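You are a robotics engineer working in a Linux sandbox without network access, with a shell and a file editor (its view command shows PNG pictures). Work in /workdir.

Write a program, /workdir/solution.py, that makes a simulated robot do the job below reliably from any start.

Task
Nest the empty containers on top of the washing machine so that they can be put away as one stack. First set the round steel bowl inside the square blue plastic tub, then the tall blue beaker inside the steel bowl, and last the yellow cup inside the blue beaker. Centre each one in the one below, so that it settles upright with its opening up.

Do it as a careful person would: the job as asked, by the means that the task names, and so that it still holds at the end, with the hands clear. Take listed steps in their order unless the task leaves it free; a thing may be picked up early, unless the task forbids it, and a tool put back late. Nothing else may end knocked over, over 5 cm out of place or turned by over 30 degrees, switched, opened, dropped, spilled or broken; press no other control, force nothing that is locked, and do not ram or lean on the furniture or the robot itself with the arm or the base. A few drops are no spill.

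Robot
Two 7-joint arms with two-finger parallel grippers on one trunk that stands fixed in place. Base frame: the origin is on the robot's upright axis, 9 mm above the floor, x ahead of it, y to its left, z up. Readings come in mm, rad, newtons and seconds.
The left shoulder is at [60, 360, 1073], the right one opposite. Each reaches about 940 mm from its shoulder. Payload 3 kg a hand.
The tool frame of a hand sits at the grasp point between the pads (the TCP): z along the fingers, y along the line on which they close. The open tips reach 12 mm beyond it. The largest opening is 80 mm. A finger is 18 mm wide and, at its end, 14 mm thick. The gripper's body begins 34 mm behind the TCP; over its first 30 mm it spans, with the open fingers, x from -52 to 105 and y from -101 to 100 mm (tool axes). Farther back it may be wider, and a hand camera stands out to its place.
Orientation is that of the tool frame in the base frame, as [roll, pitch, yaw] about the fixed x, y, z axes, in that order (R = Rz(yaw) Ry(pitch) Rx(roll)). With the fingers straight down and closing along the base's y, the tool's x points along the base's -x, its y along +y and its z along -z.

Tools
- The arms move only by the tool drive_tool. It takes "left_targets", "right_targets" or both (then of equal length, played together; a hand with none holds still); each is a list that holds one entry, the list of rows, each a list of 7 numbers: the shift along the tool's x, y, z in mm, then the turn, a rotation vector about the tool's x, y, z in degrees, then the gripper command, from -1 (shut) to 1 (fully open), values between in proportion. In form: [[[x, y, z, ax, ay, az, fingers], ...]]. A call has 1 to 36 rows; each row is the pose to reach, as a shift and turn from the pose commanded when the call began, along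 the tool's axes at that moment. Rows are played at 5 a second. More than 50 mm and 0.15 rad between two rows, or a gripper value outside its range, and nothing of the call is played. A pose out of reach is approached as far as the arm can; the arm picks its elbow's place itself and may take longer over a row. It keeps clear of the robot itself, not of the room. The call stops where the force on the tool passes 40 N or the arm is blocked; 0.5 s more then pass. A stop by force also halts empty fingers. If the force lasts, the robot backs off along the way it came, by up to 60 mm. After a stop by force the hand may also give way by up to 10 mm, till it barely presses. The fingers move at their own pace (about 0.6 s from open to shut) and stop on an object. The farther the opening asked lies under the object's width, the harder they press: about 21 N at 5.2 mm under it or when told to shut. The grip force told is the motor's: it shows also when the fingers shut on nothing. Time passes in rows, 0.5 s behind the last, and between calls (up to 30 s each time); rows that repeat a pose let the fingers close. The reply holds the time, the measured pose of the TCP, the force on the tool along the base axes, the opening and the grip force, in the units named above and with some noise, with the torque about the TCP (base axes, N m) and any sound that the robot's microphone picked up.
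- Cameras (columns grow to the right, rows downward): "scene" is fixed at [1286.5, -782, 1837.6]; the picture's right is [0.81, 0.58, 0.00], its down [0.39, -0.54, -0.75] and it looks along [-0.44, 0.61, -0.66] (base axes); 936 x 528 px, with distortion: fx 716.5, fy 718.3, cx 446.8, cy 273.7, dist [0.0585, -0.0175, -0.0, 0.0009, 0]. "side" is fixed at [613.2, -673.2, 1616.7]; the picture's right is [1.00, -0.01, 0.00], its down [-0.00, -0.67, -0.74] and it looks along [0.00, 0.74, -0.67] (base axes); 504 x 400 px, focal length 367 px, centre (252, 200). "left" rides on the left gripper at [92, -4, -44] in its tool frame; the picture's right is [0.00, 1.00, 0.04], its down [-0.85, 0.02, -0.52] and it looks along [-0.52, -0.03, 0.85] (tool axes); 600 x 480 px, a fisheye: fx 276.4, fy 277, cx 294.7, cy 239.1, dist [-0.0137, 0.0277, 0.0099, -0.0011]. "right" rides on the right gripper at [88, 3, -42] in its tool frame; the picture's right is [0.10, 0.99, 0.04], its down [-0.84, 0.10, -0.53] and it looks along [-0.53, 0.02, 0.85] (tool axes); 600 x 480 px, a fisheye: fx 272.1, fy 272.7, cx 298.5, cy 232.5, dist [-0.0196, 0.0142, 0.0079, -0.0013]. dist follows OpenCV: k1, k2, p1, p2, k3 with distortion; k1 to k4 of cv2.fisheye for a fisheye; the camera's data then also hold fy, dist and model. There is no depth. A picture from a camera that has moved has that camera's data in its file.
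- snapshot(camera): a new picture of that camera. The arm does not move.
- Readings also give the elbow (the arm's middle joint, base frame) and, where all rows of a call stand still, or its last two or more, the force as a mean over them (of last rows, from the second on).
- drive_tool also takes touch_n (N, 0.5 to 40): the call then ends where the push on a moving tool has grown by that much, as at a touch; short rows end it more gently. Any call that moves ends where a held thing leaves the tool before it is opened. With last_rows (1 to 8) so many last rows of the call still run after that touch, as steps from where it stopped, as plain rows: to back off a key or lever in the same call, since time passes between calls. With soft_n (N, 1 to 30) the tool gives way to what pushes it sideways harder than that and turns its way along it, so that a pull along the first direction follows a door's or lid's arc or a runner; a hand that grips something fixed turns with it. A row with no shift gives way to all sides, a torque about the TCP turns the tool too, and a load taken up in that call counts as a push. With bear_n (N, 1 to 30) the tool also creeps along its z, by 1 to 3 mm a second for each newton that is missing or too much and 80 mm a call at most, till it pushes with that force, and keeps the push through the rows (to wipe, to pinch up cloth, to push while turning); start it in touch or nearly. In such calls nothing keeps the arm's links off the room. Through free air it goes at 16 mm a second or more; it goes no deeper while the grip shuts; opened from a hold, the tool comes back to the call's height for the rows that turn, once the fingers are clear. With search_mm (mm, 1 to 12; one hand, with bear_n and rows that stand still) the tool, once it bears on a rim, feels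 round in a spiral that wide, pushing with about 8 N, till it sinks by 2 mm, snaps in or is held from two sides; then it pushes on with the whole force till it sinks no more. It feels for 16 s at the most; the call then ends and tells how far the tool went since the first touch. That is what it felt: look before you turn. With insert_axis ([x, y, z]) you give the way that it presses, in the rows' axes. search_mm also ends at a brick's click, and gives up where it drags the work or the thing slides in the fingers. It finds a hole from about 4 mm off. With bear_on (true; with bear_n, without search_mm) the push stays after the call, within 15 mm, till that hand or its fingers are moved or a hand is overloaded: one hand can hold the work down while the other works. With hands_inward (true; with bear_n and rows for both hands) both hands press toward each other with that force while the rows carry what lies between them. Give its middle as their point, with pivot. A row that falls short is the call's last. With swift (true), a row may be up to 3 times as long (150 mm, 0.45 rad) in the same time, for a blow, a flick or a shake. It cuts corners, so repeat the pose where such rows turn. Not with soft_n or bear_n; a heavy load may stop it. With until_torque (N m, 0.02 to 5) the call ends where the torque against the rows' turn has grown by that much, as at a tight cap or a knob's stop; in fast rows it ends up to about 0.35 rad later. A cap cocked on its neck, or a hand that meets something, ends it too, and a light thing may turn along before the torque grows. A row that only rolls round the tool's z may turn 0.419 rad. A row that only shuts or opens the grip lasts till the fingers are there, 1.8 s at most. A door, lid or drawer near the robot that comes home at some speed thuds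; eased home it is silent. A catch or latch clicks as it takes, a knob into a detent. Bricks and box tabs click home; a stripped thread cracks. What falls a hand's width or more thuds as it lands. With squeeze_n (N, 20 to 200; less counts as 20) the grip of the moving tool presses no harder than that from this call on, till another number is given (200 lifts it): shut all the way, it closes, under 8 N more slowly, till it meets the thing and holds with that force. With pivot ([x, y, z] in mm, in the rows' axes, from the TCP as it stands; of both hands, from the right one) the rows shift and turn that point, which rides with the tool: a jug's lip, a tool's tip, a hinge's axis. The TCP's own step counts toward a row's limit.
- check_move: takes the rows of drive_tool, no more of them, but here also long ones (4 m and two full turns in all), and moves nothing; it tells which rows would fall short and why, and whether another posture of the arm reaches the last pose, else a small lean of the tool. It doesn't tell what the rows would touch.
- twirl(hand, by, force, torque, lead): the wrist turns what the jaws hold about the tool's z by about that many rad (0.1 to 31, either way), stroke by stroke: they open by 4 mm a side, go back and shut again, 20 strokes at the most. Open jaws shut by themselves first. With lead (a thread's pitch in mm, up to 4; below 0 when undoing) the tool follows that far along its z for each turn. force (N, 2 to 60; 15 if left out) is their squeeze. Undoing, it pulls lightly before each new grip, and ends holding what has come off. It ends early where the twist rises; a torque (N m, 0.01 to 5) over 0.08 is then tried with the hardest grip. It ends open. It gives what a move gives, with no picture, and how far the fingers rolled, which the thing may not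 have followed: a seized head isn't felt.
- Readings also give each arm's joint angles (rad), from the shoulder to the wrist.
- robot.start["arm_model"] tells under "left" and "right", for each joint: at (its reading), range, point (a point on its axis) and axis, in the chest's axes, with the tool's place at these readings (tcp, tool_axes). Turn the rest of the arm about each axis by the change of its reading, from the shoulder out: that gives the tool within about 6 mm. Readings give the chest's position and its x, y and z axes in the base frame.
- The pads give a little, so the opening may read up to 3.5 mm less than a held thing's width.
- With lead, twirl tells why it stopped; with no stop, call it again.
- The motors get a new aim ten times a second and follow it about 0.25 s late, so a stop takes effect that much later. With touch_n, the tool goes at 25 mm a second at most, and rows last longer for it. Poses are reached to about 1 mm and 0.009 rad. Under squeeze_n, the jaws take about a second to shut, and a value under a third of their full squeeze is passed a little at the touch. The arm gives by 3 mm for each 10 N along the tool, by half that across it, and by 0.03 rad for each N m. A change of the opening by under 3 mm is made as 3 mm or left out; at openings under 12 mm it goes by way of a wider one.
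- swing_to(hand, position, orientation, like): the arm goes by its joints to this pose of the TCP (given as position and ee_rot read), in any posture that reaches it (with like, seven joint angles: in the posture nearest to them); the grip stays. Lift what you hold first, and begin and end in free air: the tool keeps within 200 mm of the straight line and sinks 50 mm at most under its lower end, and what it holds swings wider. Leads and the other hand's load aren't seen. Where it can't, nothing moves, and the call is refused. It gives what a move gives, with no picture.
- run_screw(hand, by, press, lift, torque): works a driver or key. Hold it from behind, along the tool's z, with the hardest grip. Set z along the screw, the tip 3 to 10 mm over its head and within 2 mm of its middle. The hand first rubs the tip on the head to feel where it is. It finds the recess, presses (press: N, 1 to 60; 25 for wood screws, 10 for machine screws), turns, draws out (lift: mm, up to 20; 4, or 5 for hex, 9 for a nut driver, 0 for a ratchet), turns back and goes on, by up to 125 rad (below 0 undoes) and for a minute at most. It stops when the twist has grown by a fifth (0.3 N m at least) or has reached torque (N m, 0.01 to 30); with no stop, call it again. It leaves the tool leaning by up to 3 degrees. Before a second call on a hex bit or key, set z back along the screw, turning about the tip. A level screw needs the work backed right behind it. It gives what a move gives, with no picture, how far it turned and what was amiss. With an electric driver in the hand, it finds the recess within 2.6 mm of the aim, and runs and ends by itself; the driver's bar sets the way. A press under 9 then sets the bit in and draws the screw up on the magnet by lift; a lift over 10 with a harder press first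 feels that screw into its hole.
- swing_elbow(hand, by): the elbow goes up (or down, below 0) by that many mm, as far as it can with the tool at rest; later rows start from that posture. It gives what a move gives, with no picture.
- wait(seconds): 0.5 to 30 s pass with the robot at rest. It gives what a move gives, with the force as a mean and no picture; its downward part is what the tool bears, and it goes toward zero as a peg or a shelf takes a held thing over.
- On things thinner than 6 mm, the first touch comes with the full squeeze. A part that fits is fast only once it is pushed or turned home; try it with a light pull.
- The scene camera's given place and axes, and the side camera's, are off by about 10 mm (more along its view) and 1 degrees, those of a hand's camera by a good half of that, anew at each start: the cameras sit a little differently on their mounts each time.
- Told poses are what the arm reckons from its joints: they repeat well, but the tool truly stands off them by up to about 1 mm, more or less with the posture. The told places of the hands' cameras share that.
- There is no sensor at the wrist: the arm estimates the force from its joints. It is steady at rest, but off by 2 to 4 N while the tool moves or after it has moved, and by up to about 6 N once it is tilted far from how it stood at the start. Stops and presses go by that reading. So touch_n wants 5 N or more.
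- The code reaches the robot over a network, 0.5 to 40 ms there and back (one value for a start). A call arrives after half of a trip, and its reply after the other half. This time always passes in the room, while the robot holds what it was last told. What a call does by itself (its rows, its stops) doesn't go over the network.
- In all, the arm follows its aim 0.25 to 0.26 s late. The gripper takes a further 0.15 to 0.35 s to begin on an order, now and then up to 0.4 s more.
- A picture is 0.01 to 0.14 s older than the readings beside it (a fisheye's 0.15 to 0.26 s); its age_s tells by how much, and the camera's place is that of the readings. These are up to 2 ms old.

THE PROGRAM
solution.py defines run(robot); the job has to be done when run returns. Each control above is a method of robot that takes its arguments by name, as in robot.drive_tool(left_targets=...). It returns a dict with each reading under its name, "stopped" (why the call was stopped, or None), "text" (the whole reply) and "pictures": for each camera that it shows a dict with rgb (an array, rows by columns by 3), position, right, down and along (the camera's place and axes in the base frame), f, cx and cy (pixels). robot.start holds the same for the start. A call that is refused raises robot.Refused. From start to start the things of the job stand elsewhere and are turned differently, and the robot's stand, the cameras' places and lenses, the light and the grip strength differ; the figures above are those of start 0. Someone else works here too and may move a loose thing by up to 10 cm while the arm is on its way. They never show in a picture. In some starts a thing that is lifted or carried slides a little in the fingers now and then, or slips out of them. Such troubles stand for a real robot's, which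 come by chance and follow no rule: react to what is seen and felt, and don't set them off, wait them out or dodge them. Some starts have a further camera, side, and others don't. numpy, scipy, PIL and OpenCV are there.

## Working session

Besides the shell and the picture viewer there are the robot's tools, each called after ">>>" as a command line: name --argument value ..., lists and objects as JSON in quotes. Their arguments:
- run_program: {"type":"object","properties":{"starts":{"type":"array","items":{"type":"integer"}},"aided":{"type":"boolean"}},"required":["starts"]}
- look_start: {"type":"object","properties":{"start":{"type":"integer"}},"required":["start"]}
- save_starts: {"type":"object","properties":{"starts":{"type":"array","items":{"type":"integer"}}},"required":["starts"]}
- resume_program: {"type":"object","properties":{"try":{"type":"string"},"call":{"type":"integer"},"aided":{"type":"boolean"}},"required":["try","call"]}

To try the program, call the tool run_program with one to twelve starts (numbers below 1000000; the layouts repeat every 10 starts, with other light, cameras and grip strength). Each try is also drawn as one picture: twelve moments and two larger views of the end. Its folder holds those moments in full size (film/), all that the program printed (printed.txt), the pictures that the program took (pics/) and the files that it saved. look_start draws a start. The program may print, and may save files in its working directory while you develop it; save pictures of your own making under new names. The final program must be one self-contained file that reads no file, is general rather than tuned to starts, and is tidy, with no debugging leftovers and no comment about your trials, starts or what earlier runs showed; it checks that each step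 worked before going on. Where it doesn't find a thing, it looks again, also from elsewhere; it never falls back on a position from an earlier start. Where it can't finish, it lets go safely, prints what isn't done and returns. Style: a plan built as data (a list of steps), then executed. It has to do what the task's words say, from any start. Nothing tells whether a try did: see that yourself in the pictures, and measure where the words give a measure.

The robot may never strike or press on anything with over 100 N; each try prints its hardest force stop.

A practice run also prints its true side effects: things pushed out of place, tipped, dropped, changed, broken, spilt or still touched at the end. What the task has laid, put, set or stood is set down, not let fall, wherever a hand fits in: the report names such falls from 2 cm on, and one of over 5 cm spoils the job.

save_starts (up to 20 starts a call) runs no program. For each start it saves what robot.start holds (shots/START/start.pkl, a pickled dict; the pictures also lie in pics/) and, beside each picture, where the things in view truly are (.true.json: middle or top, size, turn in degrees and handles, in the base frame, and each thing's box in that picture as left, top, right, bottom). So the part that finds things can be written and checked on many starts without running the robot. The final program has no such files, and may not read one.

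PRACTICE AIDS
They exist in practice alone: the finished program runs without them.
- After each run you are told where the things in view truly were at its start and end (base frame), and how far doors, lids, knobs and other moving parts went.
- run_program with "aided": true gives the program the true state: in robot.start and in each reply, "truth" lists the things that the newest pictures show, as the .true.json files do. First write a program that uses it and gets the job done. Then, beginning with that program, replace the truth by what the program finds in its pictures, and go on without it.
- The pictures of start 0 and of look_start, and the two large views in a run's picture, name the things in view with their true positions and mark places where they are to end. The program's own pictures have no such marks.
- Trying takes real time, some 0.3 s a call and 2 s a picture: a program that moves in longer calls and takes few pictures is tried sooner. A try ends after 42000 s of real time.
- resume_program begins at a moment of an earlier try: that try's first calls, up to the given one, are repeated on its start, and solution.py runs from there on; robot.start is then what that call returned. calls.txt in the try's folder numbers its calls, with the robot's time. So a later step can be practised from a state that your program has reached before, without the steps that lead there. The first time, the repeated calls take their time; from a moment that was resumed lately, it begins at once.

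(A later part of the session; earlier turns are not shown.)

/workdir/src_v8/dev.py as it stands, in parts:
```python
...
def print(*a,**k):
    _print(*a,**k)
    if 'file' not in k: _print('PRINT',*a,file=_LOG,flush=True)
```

>>> run_program --starts '[3140,3251,3362,3473,3584,3695,3706,3817,3928,4039]'

```text
start 3140: the program ran to its end; ended at 248 s after 113 calls; force stops 0; side effects: none; picture: runs/026_start3140/film.png
truly, at the start (base frame, mm): steel bowl middle [857.0, -237.0, 869.0], turned -107.0 degrees; dryer cup top [749.0, -41.0, 845.0], turned 99.0 degrees; tooth mug middle [831.0, 354.0, 889.0], turned 77.0 degrees; soda bowl top [857.0, -237.0, 845.0], turned -107.0 degrees; rinsing cup middle [532.0, 26.0, 879.0], turned -62.0 degrees; tooth mug top [831.0, 354.0, 846.0], turned 77.0 degrees; dryer water tank middle [749.0, -41.0, 876.0], turned 99.0 degrees; toothpaste tube middle [689.0, 565.0, 1352.0], turned -48.0 degrees; washing machine programme dial middle [608.0, -164.0, 753.0], turned to -0.0 degrees (shut 0.0, open 240.0); serum pump bottle middle [644.0, 610.0, 1315.0], turned -51.0 degrees; sensor soap dispenser power button middle [1066.0, -237.0, 1045.0], slid to -0.0 (shut 0.0, open 3.0)
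truly, at the end (base frame, mm): steel bowl middle [749.0, -40.0, 873.0], turned -135.0 degrees; dryer cup top [749.0, -41.0, 845.0], turned 99.0 degrees; tooth mug middle [748.0, -40.0, 897.0], turned 38.0 degrees; soda bowl top [749.0, -40.0, 849.0], turned -135.0 degrees; rinsing cup middle [748.0, -40.0, 921.0], turned -76.0 degrees; tooth mug top [748.0, -40.0, 854.0], turned 38.0 degrees; serum pump bottle middle [644.0, 610.0, 1315.0], turned -51.0 degrees; lip balm jar middle [598.0, 664.0, 1289.0], turned -53.0 degrees; lip balm jar lid middle [598.0, 664.0, 1299.0], turned -53.0 degrees; toothpaste tube middle [689.0, 565.0, 1352.0], turned -48.0 degrees; cough syrup bottle middle [490.0, 789.0, 1323.0], turned -29.0 degrees
truly, parts that move: washing machine programme dial turns from 0 (shut) to 240 (open) degrees: -0 at the start, -0 to -0 on the way, -0 at the end; sensor soap dispenser power button slides from 0 (shut) to 3 (open) mm: -0 at the start, -0 to -0 on the way, -0 at the end; basin tap lever turns from 0 (shut) to 22 (open) degrees: -0 at the start, -0 to -0 on the way, -0 at the end; washing machine detergent drawer slides from 0 (shut) to 240 (open) mm: 0 at the start, 0 to 0 on the way, 0 at the end; washing machine start button slides from 0 (shut) to 3 (open) mm: -0 at the start, -0 to -0 on the way, -0 at the end; washer water valve turns from -90 (shut) to 0 (open) degrees: 0 at the start, 0 to 0 on the way, 0 at the end

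start 3251: the program ran to its end; ended at 312 s after 143 calls; force stops 0; side effects: none; picture: runs/026_start3251/film.png
truly, at the start (base frame, mm): steel bowl middle [845.0, -31.0, 883.0], turned 71.0 degrees; dryer cup top [744.0, 154.0, 859.0], turned 50.0 degrees; tooth mug middle [771.0, 326.0, 902.0], turned 66.0 degrees; soda bowl top [845.0, -31.0, 859.0], turned 71.0 degrees; rinsing cup middle [552.0, 157.0, 892.0], turned -1.0 degrees; tooth mug top [771.0, 326.0, 860.0], turned 66.0 degrees; toothpaste tube middle [577.0, 706.0, 1366.0], turned -37.0 degrees; serum pump bottle middle [525.0, 742.0, 1329.0], turned -40.0 degrees; lip balm jar middle [470.0, 785.0, 1303.0], turned -42.0 degrees
truly, at the end (base frame, mm): steel bowl middle [745.0, 149.0, 887.0], turned 82.0 degrees; dryer cup top [744.0, 154.0, 859.0], turned 50.0 degrees; tooth mug middle [746.0, 150.0, 910.0], turned 52.0 degrees; soda bowl top [745.0, 149.0, 863.0], turned 82.0 degrees; rinsing cup middle [745.0, 150.0, 935.0], turned 15.0 degrees; tooth mug top [746.0, 150.0, 868.0], turned 52.0 degrees; serum pump bottle middle [525.0, 742.0, 1329.0], turned -40.0 degrees; lip balm jar middle [470.0, 785.0, 1303.0], turned -42.0 degrees; toothpaste tube middle [577.0, 706.0, 1366.0], turned -37.0 degrees; basin tap lever middle [501.0, 804.0, 998.0], turned to -0.0 degrees (shut 0.0, open 22.0); basin plug middle [573.0, 789.0, 865.0], turned -28.0 degrees
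truly, parts that move: basin tap lever turns from 0 (shut) to 22 (open) degrees: -0 at the start, -0 to -0 on the way, -0 at the end; washing machine programme dial turns from 0 (shut) to 240 (open) degrees: -0 at the start, -0 to -0 on the way, -0 at the end; washing machine detergent drawer slides from 0 (shut) to 240 (open) mm: 0 at the start, 0 to 0 on the way, 0 at the end; washing machine start button slides from 0 (shut) to 3 (open) mm: -0 at the start, -0 to -0 on the way, -0 at the end

start 3362: the program ran to its end; ended at 242 s after 110 calls; force stops 0; side effects: none; picture: runs/026_start3362/film.png
truly, at the start (base frame, mm): steel bowl middle [905.0, -259.0, 873.0], turned 41.0 degrees; dryer cup top [760.0, 9.0, 849.0], turned -141.0 degrees; tooth mug middle [809.0, 260.0, 893.0], turned 37.0 degrees; soda bowl top [905.0, -259.0, 849.0], turned 41.0 degrees; rinsing cup middle [655.0, -72.0, 883.0], turned -130.0 degrees; tooth mug top [809.0, 260.0, 850.0], turned 37.0 degrees; dryer water tank middle [760.0, 9.0, 880.0], turned -141.0 degrees
truly, at the end (base frame, mm): steel bowl middle [762.0, 8.0, 877.0], turned 44.0 degrees; dryer cup top [760.0, 9.0, 849.0], turned -141.0 degrees; tooth mug middle [763.0, 6.0, 901.0], turned 18.0 degrees; soda bowl top [762.0, 8.0, 853.0], turned 44.0 degrees; rinsing cup middle [763.0, 6.0, 925.0], turned -164.0 degrees; tooth mug top [763.0, 6.0, 858.0], turned 18.0 degrees; toothpaste tube middle [700.0, 567.0, 1356.0], turned -48.0 degrees; basin tap lever middle [642.0, 678.0, 988.0], turned to -0.0 degrees (shut 0.0, open 22.0)
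truly, parts that move: basin tap lever turns from 0 (shut) to 22 (open) degrees: -0 at the start, -0 to -0 on the way, -0 at the end; washing machine programme dial turns from 0 (shut) to 240 (open) degrees: -0 at the start, -0 to -0 on the way, -0 at the end; washing machine detergent drawer slides from 0 (shut) to 240 (open) mm: 0 at the start, 0 to 0 on the way, 0 at the end; washing machine start button slides from 0 (shut) to 3 (open) mm: -0 at the start, -0 to -0 on the way, -0 at the end; sensor soap dispenser power button slides from 0 (shut) to 3 (open) mm: -0 at the start, -0 to -0 on the way, -0 at the end; washer water valve turns from -90 (shut) to 0 (open) degrees: 0 at the start, 0 to 0 on the way, 0 at the end

start 3473: the program ran to its end; ended at 245 s after 113 calls; force stops 0; side effects: none; picture: runs/026_start3473/film.png
truly, at the start (base frame, mm): steel bowl middle [869.0, -106.0, 884.0], turned 2.0 degrees; dryer cup top [717.0, 88.0, 860.0], turned 156.0 degrees; tooth mug middle [832.0, 328.0, 904.0], turned -124.0 degrees; soda bowl top [869.0, -106.0, 860.0], turned 2.0 degrees; rinsing cup middle [548.0, 273.0, 894.0], turned -145.0 degrees; tooth mug top [832.0, 328.0, 861.0], turned -124.0 degrees; dryer water tank middle [717.0, 88.0, 891.0], turned 156.0 degrees; washing machine programme dial middle [577.0, -88.0, 768.0], turned to -0.0 degrees (shut 0.0, open 240.0); sensor soap dispenser power button middle [1044.0, -152.0, 1060.0], slid to -0.0 (shut 0.0, open 3.0)
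truly, at the end (base frame, mm): steel bowl middle [720.0, 92.0, 888.0], turned 40.0 degrees; dryer cup top [717.0, 88.0, 860.0], turned 156.0 degrees; tooth mug middle [720.0, 92.0, 912.0], turned -144.0 degrees; soda bowl top [720.0, 92.0, 864.0], turned 40.0 degrees; rinsing cup middle [720.0, 92.0, 937.0], turned -150.0 degrees; tooth mug top [720.0, 92.0, 869.0], turned -144.0 degrees; basin tap lever middle [523.0, 752.0, 1000.0], turned to -0.0 degrees (shut 0.0, open 22.0); basin plug middle [607.0, 676.0, 867.0], turned -9.0 degrees
truly, parts that move: washing machine programme dial turns from 0 (shut) to 240 (open) degrees: -0 at the start, -0 to -0 on the way, -0 at the end; sensor soap dispenser power button slides from 0 (shut) to 3 (open) mm: -0 at the start, -0 to -0 on the way, -0 at the end; basin tap lever turns from 0 (shut) to 22 (open) degrees: -0 at the start, -0 to -0 on the way, -0 at the end; washing machine detergent drawer slides from 0 (shut) to 240 (open) mm: 0 at the start, 0 to 0 on the way, 0 at the end; washing machine start button slides from 0 (shut) to 3 (open) mm: -0 at the start, -0 to -0 on the way, -0 at the end; washer water valve turns from -90 (shut) to 0 (open) degrees: 0 at the start, 0 to 0 on the way, 0 at the end

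start 3584: the program ran to its end; ended at 247 s after 115 calls; force stops 0; side effects: none; picture: runs/026_start3584/film.png
truly, at the start (base frame, mm): steel bowl middle [578.0, 414.0, 874.0], turned 102.0 degrees; dryer cup top [557.0, 638.0, 850.0], turned -16.0 degrees; tooth mug middle [472.0, 846.0, 893.0], turned 173.0 degrees; soda bowl top [578.0, 414.0, 850.0], turned 102.0 degrees; rinsing cup middle [373.0, 487.0, 883.0], turned 20.0 degrees; tooth mug top [472.0, 846.0, 851.0], turned 173.0 degrees; dryer water tank middle [557.0, 638.0, 881.0], turned -16.0 degrees; washing machine detergent drawer middle [325.0, 421.0, 735.0], slid to 0.0 (shut 0.0, open 240.0)
truly, at the end (base frame, mm): steel bowl middle [558.0, 641.0, 878.0], turned 132.0 degrees; dryer cup top [557.0, 638.0, 850.0], turned -16.0 degrees; tooth mug middle [559.0, 642.0, 901.0], turned 145.0 degrees; soda bowl top [558.0, 641.0, 854.0], turned 132.0 degrees; rinsing cup middle [559.0, 642.0, 926.0], turned 31.0 degrees; tooth mug top [559.0, 642.0, 859.0], turned 145.0 degrees; dryer water tank middle [557.0, 638.0, 881.0], turned -16.0 degrees; washing machine plug middle [479.0, 984.0, 1056.0], turned -7.0 degrees; laundry capsule middle [557.0, 836.0, 855.0], turned 56.0 degrees
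truly, parts that move: washing machine detergent drawer slides from 0 (shut) to 240 (open) mm: 0 at the start, 0 to 0 on the way, 0 at the end; sensor soap dispenser power button slides from 0 (shut) to 3 (open) mm: -0 at the start, -0 to -0 on the way, -0 at the end; washer water valve turns from -90 (shut) to 0 (open) degrees: 0 at the start, 0 to 0 on the way, 0 at the end; washing machine programme dial turns from 0 (shut) to 240 (open) degrees: -0 at the start, -0 to -0 on the way, -0 at the end; washing machine start button slides from 0 (shut) to 3 (open) mm: -0 at the start, -0 to -0 on the way, -0 at the end
bowl: stopped in row 7 (left hand): the held thing left the tool; the commanded pose is now the measured one

start 3695: the program ran to its end; ended at 249 s after 118 calls; force stops 0; side effects: none; picture: runs/026_start3695/film.png
truly, at the start (base frame, mm): steel bowl middle [765.0, -160.0, 871.0], turned 30.0 degrees; dryer cup top [856.0, 134.0, 847.0], turned 12.0 degrees; tooth mug middle [686.0, 81.0, 890.0], turned -112.0 degrees; soda bowl top [765.0, -160.0, 847.0], turned 30.0 degrees; rinsing cup middle [568.0, 4.0, 880.0], turned 24.0 degrees; tooth mug top [686.0, 81.0, 848.0], turned -112.0 degrees; toothpaste tube middle [690.0, 596.0, 1354.0], turned -49.0 degrees; serum pump bottle middle [646.0, 642.0, 1317.0], turned -52.0 degrees; serum pump bottle pump middle [643.0, 639.0, 1382.0], slid to -0.0 (shut 0.0, open 12.0)
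truly, at the end (base frame, mm): steel bowl middle [859.0, 133.0, 875.0], turned 40.0 degrees; dryer cup top [856.0, 134.0, 847.0], turned 12.0 degrees; tooth mug middle [859.0, 133.0, 898.0], turned -104.0 degrees; soda bowl top [859.0, 133.0, 851.0], turned 40.0 degrees; rinsing cup middle [859.0, 133.0, 923.0], turned 33.0 degrees; tooth mug top [859.0, 133.0, 856.0], turned -104.0 degrees; serum pump bottle middle [646.0, 642.0, 1317.0], turned -52.0 degrees; lip balm jar lid middle [601.0, 696.0, 1301.0], turned -53.0 degrees; toothpaste tube middle [690.0, 596.0, 1354.0], turned -49.0 degrees; serum pump bottle pump middle [643.0, 639.0, 1382.0], slid to -0.0 (shut 0.0, open 12.0); basin tap lever middle [635.0, 707.0, 986.0], turned to -0.0 degrees (shut 0.0, open 22.0)
truly, parts that move: serum pump bottle pump slides from 0 (shut) to 12 (open) mm: -0 at the start, -0 to -0 on the way, -0 at the end; washing machine detergent drawer slides from 0 (shut) to 240 (open) mm: 0 at the start, 0 to 0 on the way, 0 at the end; washing machine programme dial turns from 0 (shut) to 240 (open) degrees: -0 at the start, -0 to -0 on the way, -0 at the end; washer water valve turns from -90 (shut) to 0 (open) degrees: 0 at the start, 0 to 0 on the way, 0 at the end; washing machine start button slides from 0 (shut) to 3 (open) mm: -0 at the start, -0 to -0 on the way, -0 at the end; sensor soap dispenser power button slides from 0 (shut) to 3 (open) mm: -0 at the start, -0 to -0 on the way, -0 at the end; basin tap lever turns from 0 (shut) to 22 (open) degrees: -0 at the start, -0 to -0 on the way, -0 at the end
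cup: stopped in row 5 (left hand): the held thing left the tool; the commanded pose is now the measured one

start 3706: the program ran to its end; ended at 242 s after 105 calls; force stops 0; side effects: none; picture: runs/026_start3706/film.png
truly, at the start (base frame, mm): steel bowl middle [836.0, -156.0, 878.0], turned -165.0 degrees; dryer cup top [747.0, 110.0, 854.0], turned -121.0 degrees; tooth mug middle [717.0, 295.0, 897.0], turned -148.0 degrees; soda bowl top [836.0, -156.0, 854.0], turned -165.0 degrees; rinsing cup middle [591.0, 22.0, 887.0], turned -132.0 degrees; tooth mug top [717.0, 295.0, 855.0], turned -148.0 degrees; toothpaste tube middle [616.0, 647.0, 1361.0], turned -46.0 degrees; serum pump bottle middle [570.0, 691.0, 1324.0], turned -49.0 degrees; lip balm jar lid middle [522.0, 743.0, 1308.0], turned -50.0 degrees
truly, at the end (base frame, mm): steel bowl middle [749.0, 110.0, 882.0], turned -115.0 degrees; dryer cup top [747.0, 110.0, 854.0], turned -121.0 degrees; tooth mug middle [750.0, 108.0, 905.0], turned -162.0 degrees; soda bowl top [749.0, 110.0, 858.0], turned -115.0 degrees; rinsing cup middle [750.0, 108.0, 930.0], turned -121.0 degrees; tooth mug top [750.0, 108.0, 863.0], turned -162.0 degrees; serum pump bottle middle [570.0, 691.0, 1324.0], turned -49.0 degrees; lip balm jar lid middle [522.0, 743.0, 1308.0], turned -50.0 degrees; toothpaste tube middle [616.0, 647.0, 1361.0], turned -46.0 degrees; basin tap lever middle [555.0, 756.0, 993.0], turned to -0.0 degrees (shut 0.0, open 22.0); basin plug middle [632.0, 718.0, 860.0], turned -66.0 degrees
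truly, parts that move: basin tap lever turns from 0 (shut) to 22 (open) degrees: -0 at the start, -0 to -0 on the way, -0 at the end

start 3817: the program ran to its end; ended at 246 s after 106 calls; force stops 0; side effects: none; picture: runs/026_start3817/film.png
truly, at the start (base frame, mm): steel bowl middle [793.0, -59.0, 879.0], turned -92.0 degrees; dryer cup top [716.0, 142.0, 855.0], turned 135.0 degrees; tooth mug middle [679.0, 296.0, 899.0], turned -84.0 degrees; soda bowl top [793.0, -59.0, 855.0], turned -92.0 degrees; rinsing cup middle [533.0, 154.0, 889.0], turned -24.0 degrees; tooth mug top [679.0, 296.0, 856.0], turned -84.0 degrees; washing machine programme dial middle [564.0, -100.0, 763.0], turned to -0.0 degrees (shut 0.0, open 240.0); basin tap lever middle [578.0, 741.0, 994.0], turned to -0.0 degrees (shut 0.0, open 22.0)
truly, at the end (base frame, mm): steel bowl middle [718.0, 146.0, 883.0], turned -110.0 degrees; dryer cup top [716.0, 142.0, 855.0], turned 135.0 degrees; tooth mug middle [718.0, 146.0, 907.0], turned -91.0 degrees; soda bowl top [718.0, 146.0, 859.0], turned -110.0 degrees; rinsing cup middle [718.0, 146.0, 931.0], turned -18.0 degrees; tooth mug top [718.0, 146.0, 864.0], turned -91.0 degrees; basin tap lever middle [578.0, 741.0, 994.0], turned to -0.0 degrees (shut 0.0, open 22.0); cleaning cloth middle [490.0, 836.0, 864.0], its own corners [[390.0, 790.0, 824.0], [426.0, 863.0, 851.0], [608.0, 849.0, 863.0], [481.0, 793.0, 876.0]], 23% lying open; right shower door middle [188.0, 924.0, 1178.0], turned to 26.6 degrees (shut 0.0, open 36.0); basin plug middle [697.0, 635.0, 862.0], turned -38.0 degrees
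truly, parts that move: washing machine programme dial turns from 0 (shut) to 240 (open) degrees: -0 at the start, -0 to -0 on the way, -0 at the end; basin tap lever turns from 0 (shut) to 22 (open) degrees: -0 at the start, -0 to -0 on the way, -0 at the end; right shower door turns from 0 (shut) to 36 (open) degrees: 26.6 at the start, 26.6 to 26.6 on the way, 26.6 at the end; washing machine detergent drawer slides from 0 (shut) to 240 (open) mm: 0 at the start, 0 to 0 on the way, 0 at the end; washing machine start button slides from 0 (shut) to 3 (open) mm: -0 at the start, -0 to -0 on the way, -0 at the end; sensor soap dispenser power button slides from 0 (shut) to 3 (open) mm: -0 at the start, -0 to -0 on the way, -0 at the end; washer water valve turns from -90 (shut) to 0 (open) degrees: 0 at the start, 0 to 0 on the way, 0 at the end

start 3928: the program ran to its end; ended at 302 s after 133 calls; force stops 0; side effects: none; picture: runs/026_start3928/film.png
truly, at the start (base frame, mm): steel bowl middle [852.0, -101.0, 875.0], turned -118.0 degrees; dryer cup top [663.0, 111.0, 851.0], turned -42.0 degrees; tooth mug middle [599.0, 267.0, 895.0], turned 100.0 degrees; soda bowl top [852.0, -101.0, 851.0], turned -118.0 degrees; rinsing cup middle [485.0, 180.0, 885.0], turned -153.0 degrees; tooth mug top [599.0, 267.0, 852.0], turned 100.0 degrees; dryer water tank middle [663.0, 111.0, 882.0], turned -42.0 degrees; basin tap lever middle [543.0, 767.0, 990.0], turned to -0.0 degrees (shut 0.0, open 22.0)
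truly, at the end (base frame, mm): steel bowl middle [664.0, 113.0, 879.0], turned -74.0 degrees; dryer cup top [663.0, 111.0, 851.0], turned -42.0 degrees; tooth mug middle [665.0, 112.0, 903.0], turned 24.0 degrees; soda bowl top [664.0, 113.0, 855.0], turned -74.0 degrees; rinsing cup middle [665.0, 112.0, 927.0], turned -154.0 degrees; tooth mug top [665.0, 112.0, 860.0], turned 24.0 degrees; basin tap lever middle [543.0, 767.0, 990.0], turned to -0.0 degrees (shut 0.0, open 22.0); basin plug middle [593.0, 709.0, 858.0], turned -6.0 degrees; cleaning cloth middle [448.0, 855.0, 860.0], its own corners [[352.0, 801.0, 820.0], [381.0, 877.0, 847.0], [565.0, 877.0, 859.0], [442.0, 812.0, 872.0]], 23% lying open
truly, parts that move: basin tap lever turns from 0 (shut) to 22 (open) degrees: -0 at the start, -0 to -0 on the way, -0 at the end; washing machine programme dial turns from 0 (shut) to 240 (open) degrees: -0 at the start, -0 to -0 on the way, -0 at the end; washing machine detergent drawer slides from 0 (shut) to 240 (open) mm: 0 at the start, 0 to 0 on the way, 0 at the end; washing machine start button slides from 0 (shut) to 3 (open) mm: -0 at the start, -0 to -0 on the way, -0 at the end; sensor soap dispenser power button slides from 0 (shut) to 3 (open) mm: -0 at the start, -0 to -0 on the way, -0 at the end; washer water valve turns from -90 (shut) to 0 (open) degrees: 0 at the start, 0 to 0 on the way, 0 at the end
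beaker: stopped in row 5 (left hand): the held thing left the tool; the commanded pose is now the measured one

start 4039: the program ran to its end; ended at 279 s after 126 calls; force stops 0; side effects: none; picture: runs/026_start4039/film.png
truly, at the start (base frame, mm): steel bowl middle [757.0, -124.0, 888.0], turned -88.0 degrees; dryer cup top [650.0, 192.0, 864.0], turned -123.0 degrees; tooth mug middle [762.0, 378.0, 907.0], turned -34.0 degrees; soda bowl top [757.0, -124.0, 864.0], turned -88.0 degrees; rinsing cup middle [608.0, -5.0, 897.0], turned 7.0 degrees; tooth mug top [762.0, 378.0, 865.0], turned -34.0 degrees; toothpaste tube middle [589.0, 650.0, 1371.0], turned -43.0 degrees; serum pump bottle middle [540.0, 691.0, 1334.0], turned -46.0 degrees; serum pump bottle pump middle [538.0, 688.0, 1399.0], slid to -0.0 (shut 0.0, open 12.0); lip balm jar lid middle [489.0, 740.0, 1318.0], turned -47.0 degrees; dryer water tank middle [650.0, 192.0, 895.0], turned -123.0 degrees; basin tap lever middle [522.0, 755.0, 1003.0], turned to -0.0 degrees (shut 0.0, open 22.0)
truly, at the end (base frame, mm): steel bowl middle [652.0, 195.0, 892.0], turned -10.0 degrees; dryer cup top [650.0, 192.0, 864.0], turned -123.0 degrees; tooth mug middle [652.0, 196.0, 915.0], turned -50.0 degrees; soda bowl top [652.0, 195.0, 868.0], turned -10.0 degrees; rinsing cup middle [652.0, 196.0, 940.0], turned 23.0 degrees; tooth mug top [652.0, 196.0, 873.0], turned -50.0 degrees; serum pump bottle middle [540.0, 691.0, 1334.0], turned -46.0 degrees; lip balm jar lid middle [489.0, 740.0, 1318.0], turned -47.0 degrees; toothpaste tube middle [589.0, 650.0, 1371.0], turned -43.0 degrees; basin tap lever middle [522.0, 755.0, 1003.0], turned to -0.0 degrees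 (shut 0.0, open 22.0); serum pump bottle pump middle [538.0, 688.0, 1399.0], slid to -0.0 (shut 0.0, open 12.0); cleaning cloth middle [426.0, 843.0, 873.0], its own corners [[331.0, 789.0, 833.0], [360.0, 864.0, 860.0], [543.0, 865.0, 872.0], [421.0, 800.0, 885.0]], 23% lying open; basin plug middle [608.0, 745.0, 870.0], turned -6.0 degrees
truly, parts that move: serum pump bottle pump slides from 0 (shut) to 12 (open) mm: -0 at the start, -0 to -0 on the way, -0 at the end; basin tap lever turns from 0 (shut) to 22 (open) degrees: -0 at the start, -0 to -0 on the way, -0 at the end; washing machine programme dial turns from 0 (shut) to 240 (open) degrees: -0 at the start, -0 to -0 on the way, -0 at the end; washing machine detergent drawer slides from 0 (shut) to 240 (open) mm: 0 at the start, 0 to 0 on the way, 0 at the end; washing machine start button slides from 0 (shut) to 3 (open) mm: -0 at the start, -0 to -0 on the way, -0 at the end; sensor soap dispenser power button slides from 0 (shut) to 3 (open) mm: -0 at the start, -0 to -0 on the way, -0 at the end; washer water valve turns from -90 (shut) to 0 (open) degrees: 0 at the start, 0 to 0 on the way, 0 at the end
beaker: it has slid in the fingers
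```

```bash
cd /workdir && ls runs/026_start3584 runs/026_start3584/film && for d in runs/026_*; do echo "$d: $(cat $d/printed.txt | tr '\n' '|' | cut -c1-250)"; done; python3 -c "
from PIL import Image; print(Image.open('runs/026_start3584/film.png').size)"
```

```text
runs/026_start3584:
calls.txt
film
film.png
pics
printed.txt
solution.py

runs/026_start3584/film:
00_0s.png
01_38s.png
02_69s.png
03_81s.png
04_93s.png
05_107s.png
06_135s.png
07_152s.png
08_171s.png
09_193s.png
10_226s.png
11_247s.png
runs/026_start3140: 
runs/026_start3251: 
runs/026_start3362: 
runs/026_start3473: 
runs/026_start3584: bowl: stopped in row 7 (left hand): the held thing left the tool; the commanded pose is now the measured one|
runs/026_start3695: cup: stopped in row 5 (left hand): the held thing left the tool; the commanded pose is now the measured one|
runs/026_start3706: 
runs/026_start3817: 
runs/026_start3928: beaker: stopped in row 5 (left hand): the held thing left the tool; the commanded pose is now the measured one|
runs/026_start4039: beaker: it has slid in the fingers|
(1280, 1000)
```

View /workdir/runs/026_start3584/film.png

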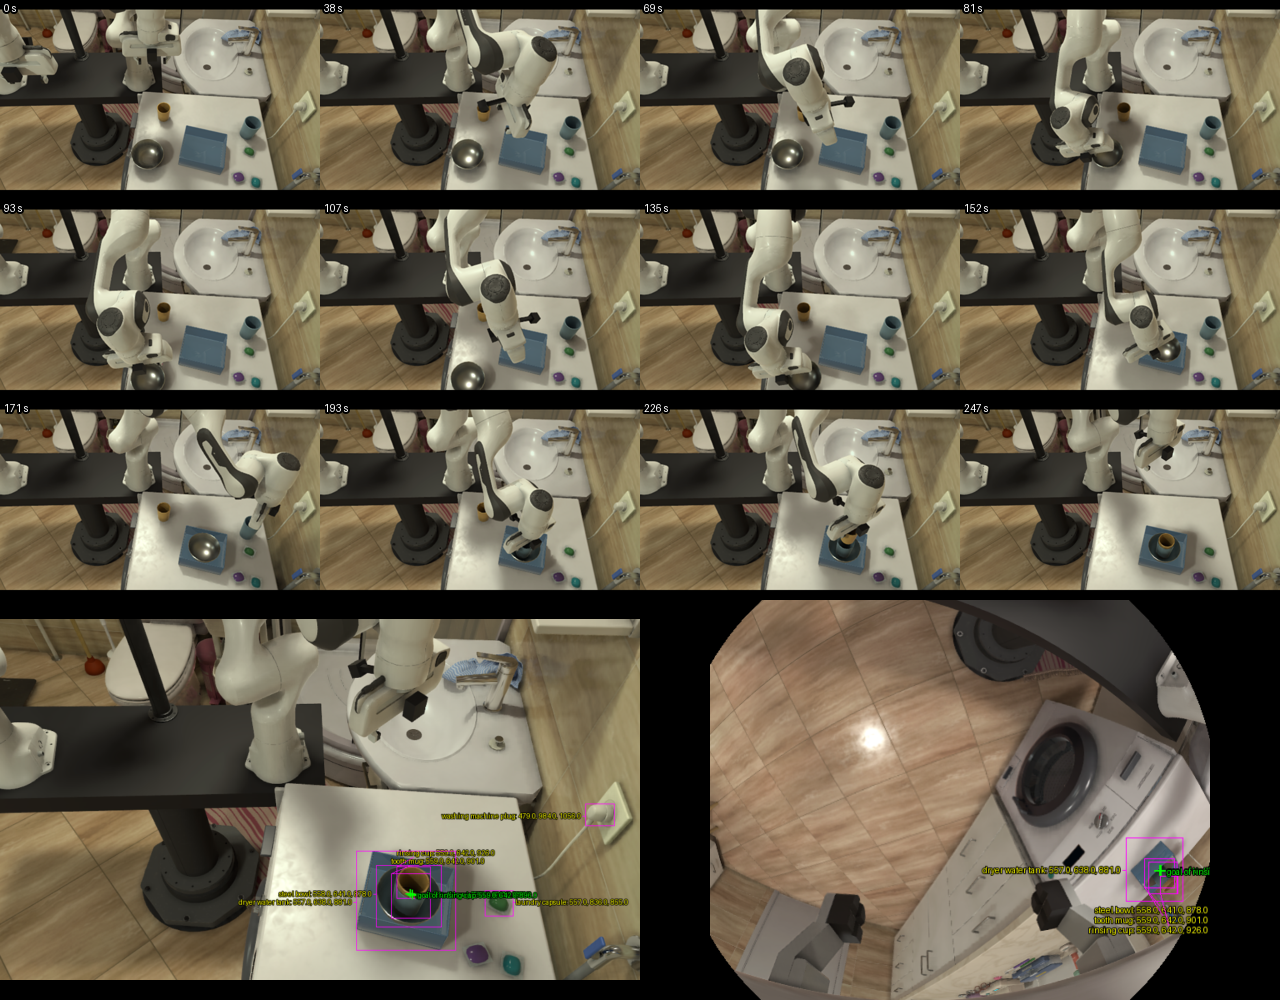

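```bash
cd /workdir && python3 - <<'E'
from PIL import Image, ImageDraw
import glob
ds=sorted(glob.glob('runs/026_*'))
W,H=468,264
im=Image.new('RGB',(W*3,H*4))
for i,d in enumerate(ds):
    f=sorted(glob.glob(d+'/film/*.png'))[-1]
    t=Image.open(f).convert('RGB').resize((W,H)); ImageDraw.Draw(t).text((4,4),d[9:],fill=(255,255,0))
    im.paste(t,(W*(i%3),H*(i//3)))
im.save('pics/end026.png')
im=Image.new('RGB',(1280,1800))
for i,s in enumerate((3695,3928,4039)):
    im.paste(Image.open(f'runs/026_start{s}/film.png').crop((0,0,1280,600)),(0,600*i))
im.save('pics/slip026.png')
E
```

```text
(no output)
```

View /workdir/pics/end026.png

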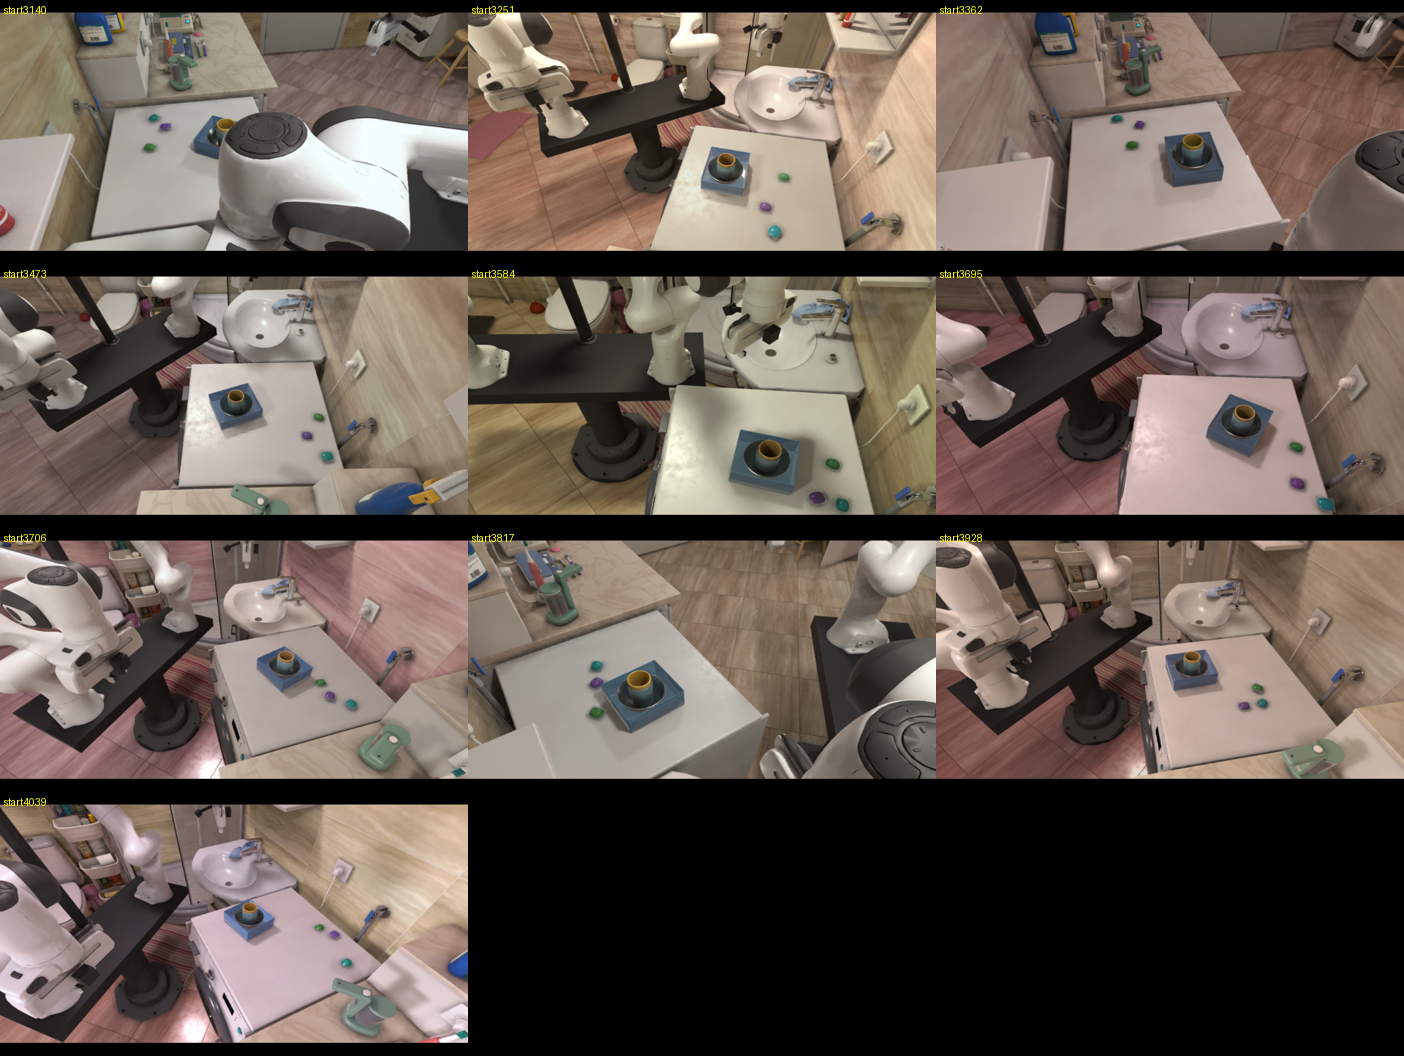

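View /workdir/pics/slip026.png

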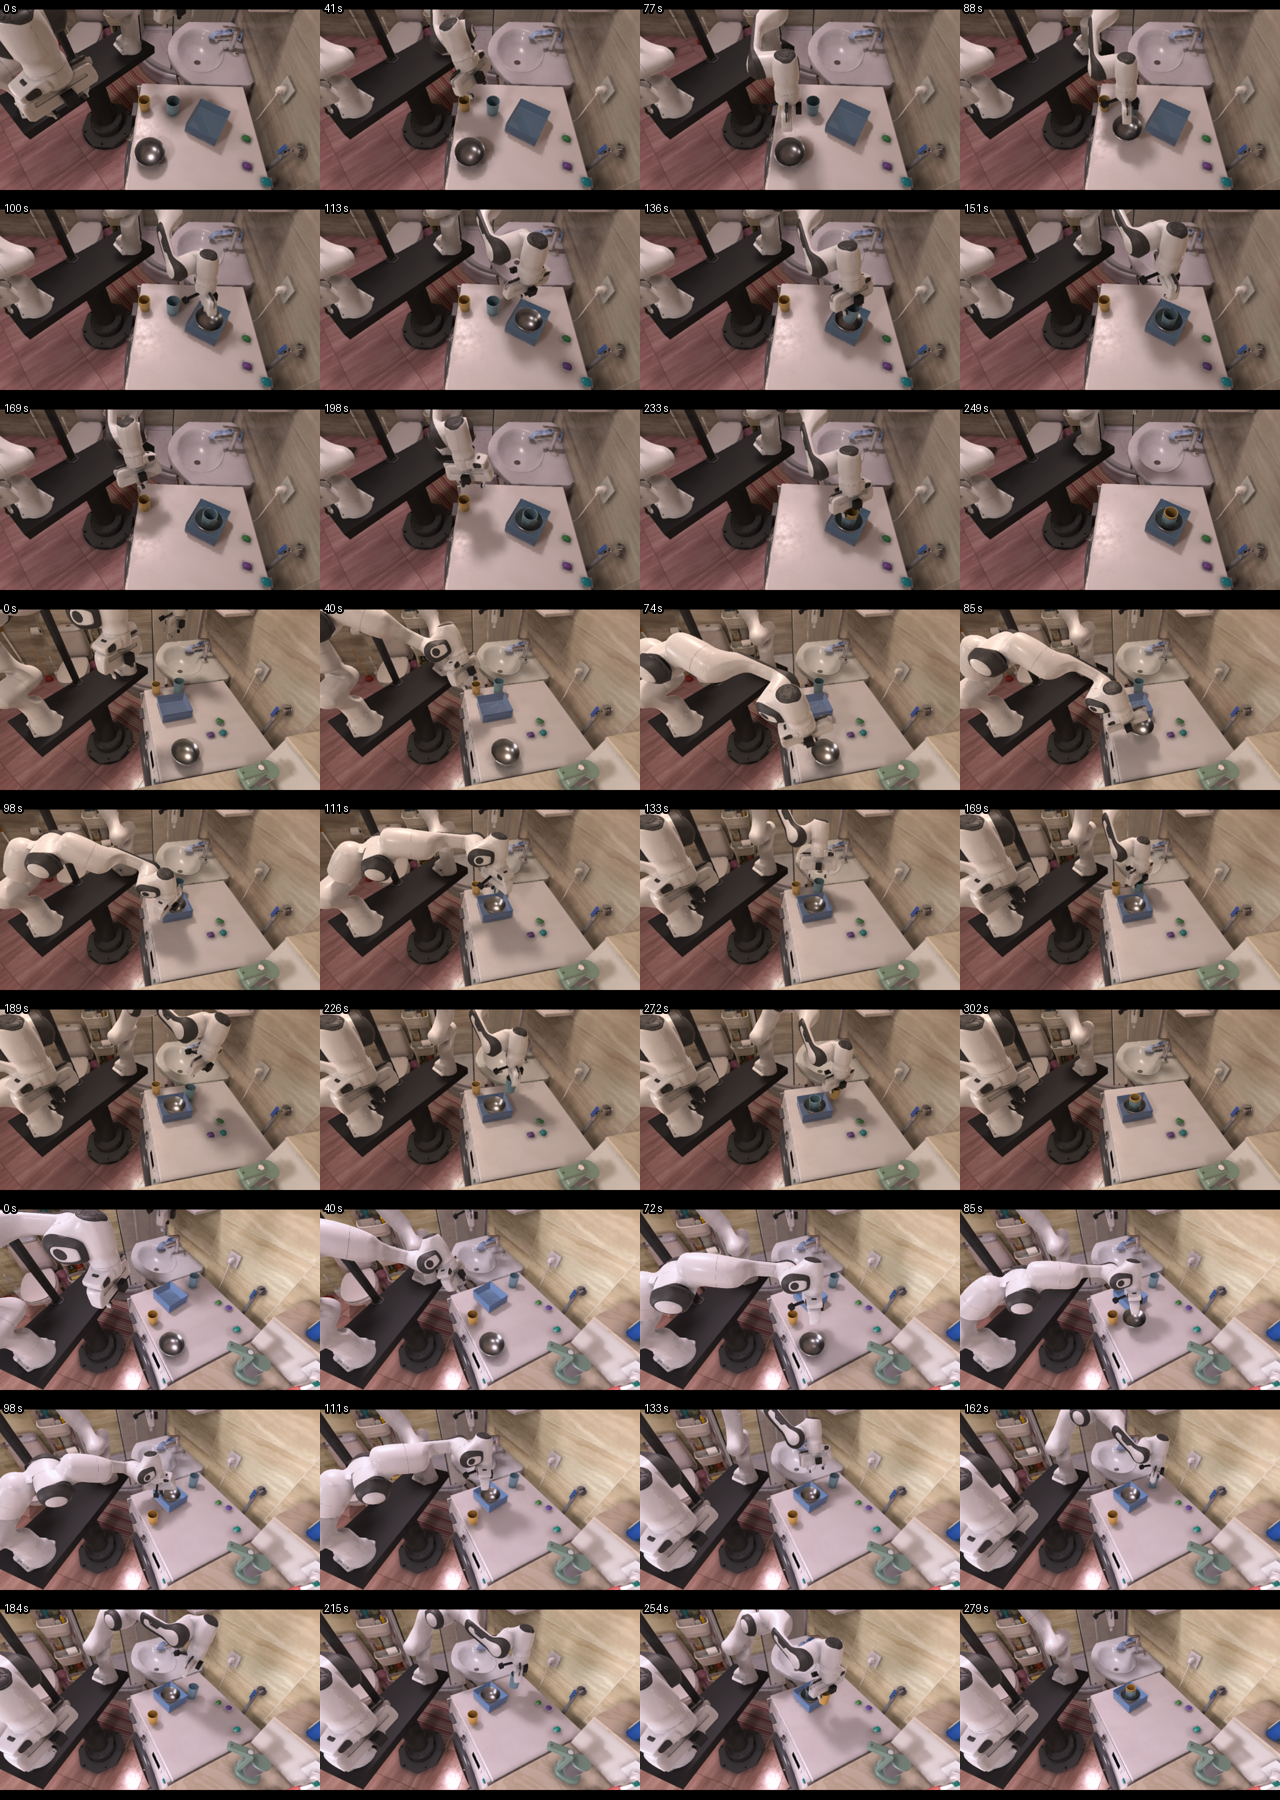

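```bash
cd /workdir && md5sum solution.py runs/026_start4039/solution.py
```

```text
363b3853f7e6096478f093b58d801061  solution.py
363b3853f7e6096478f093b58d801061  runs/026_start4039/solution.py
```

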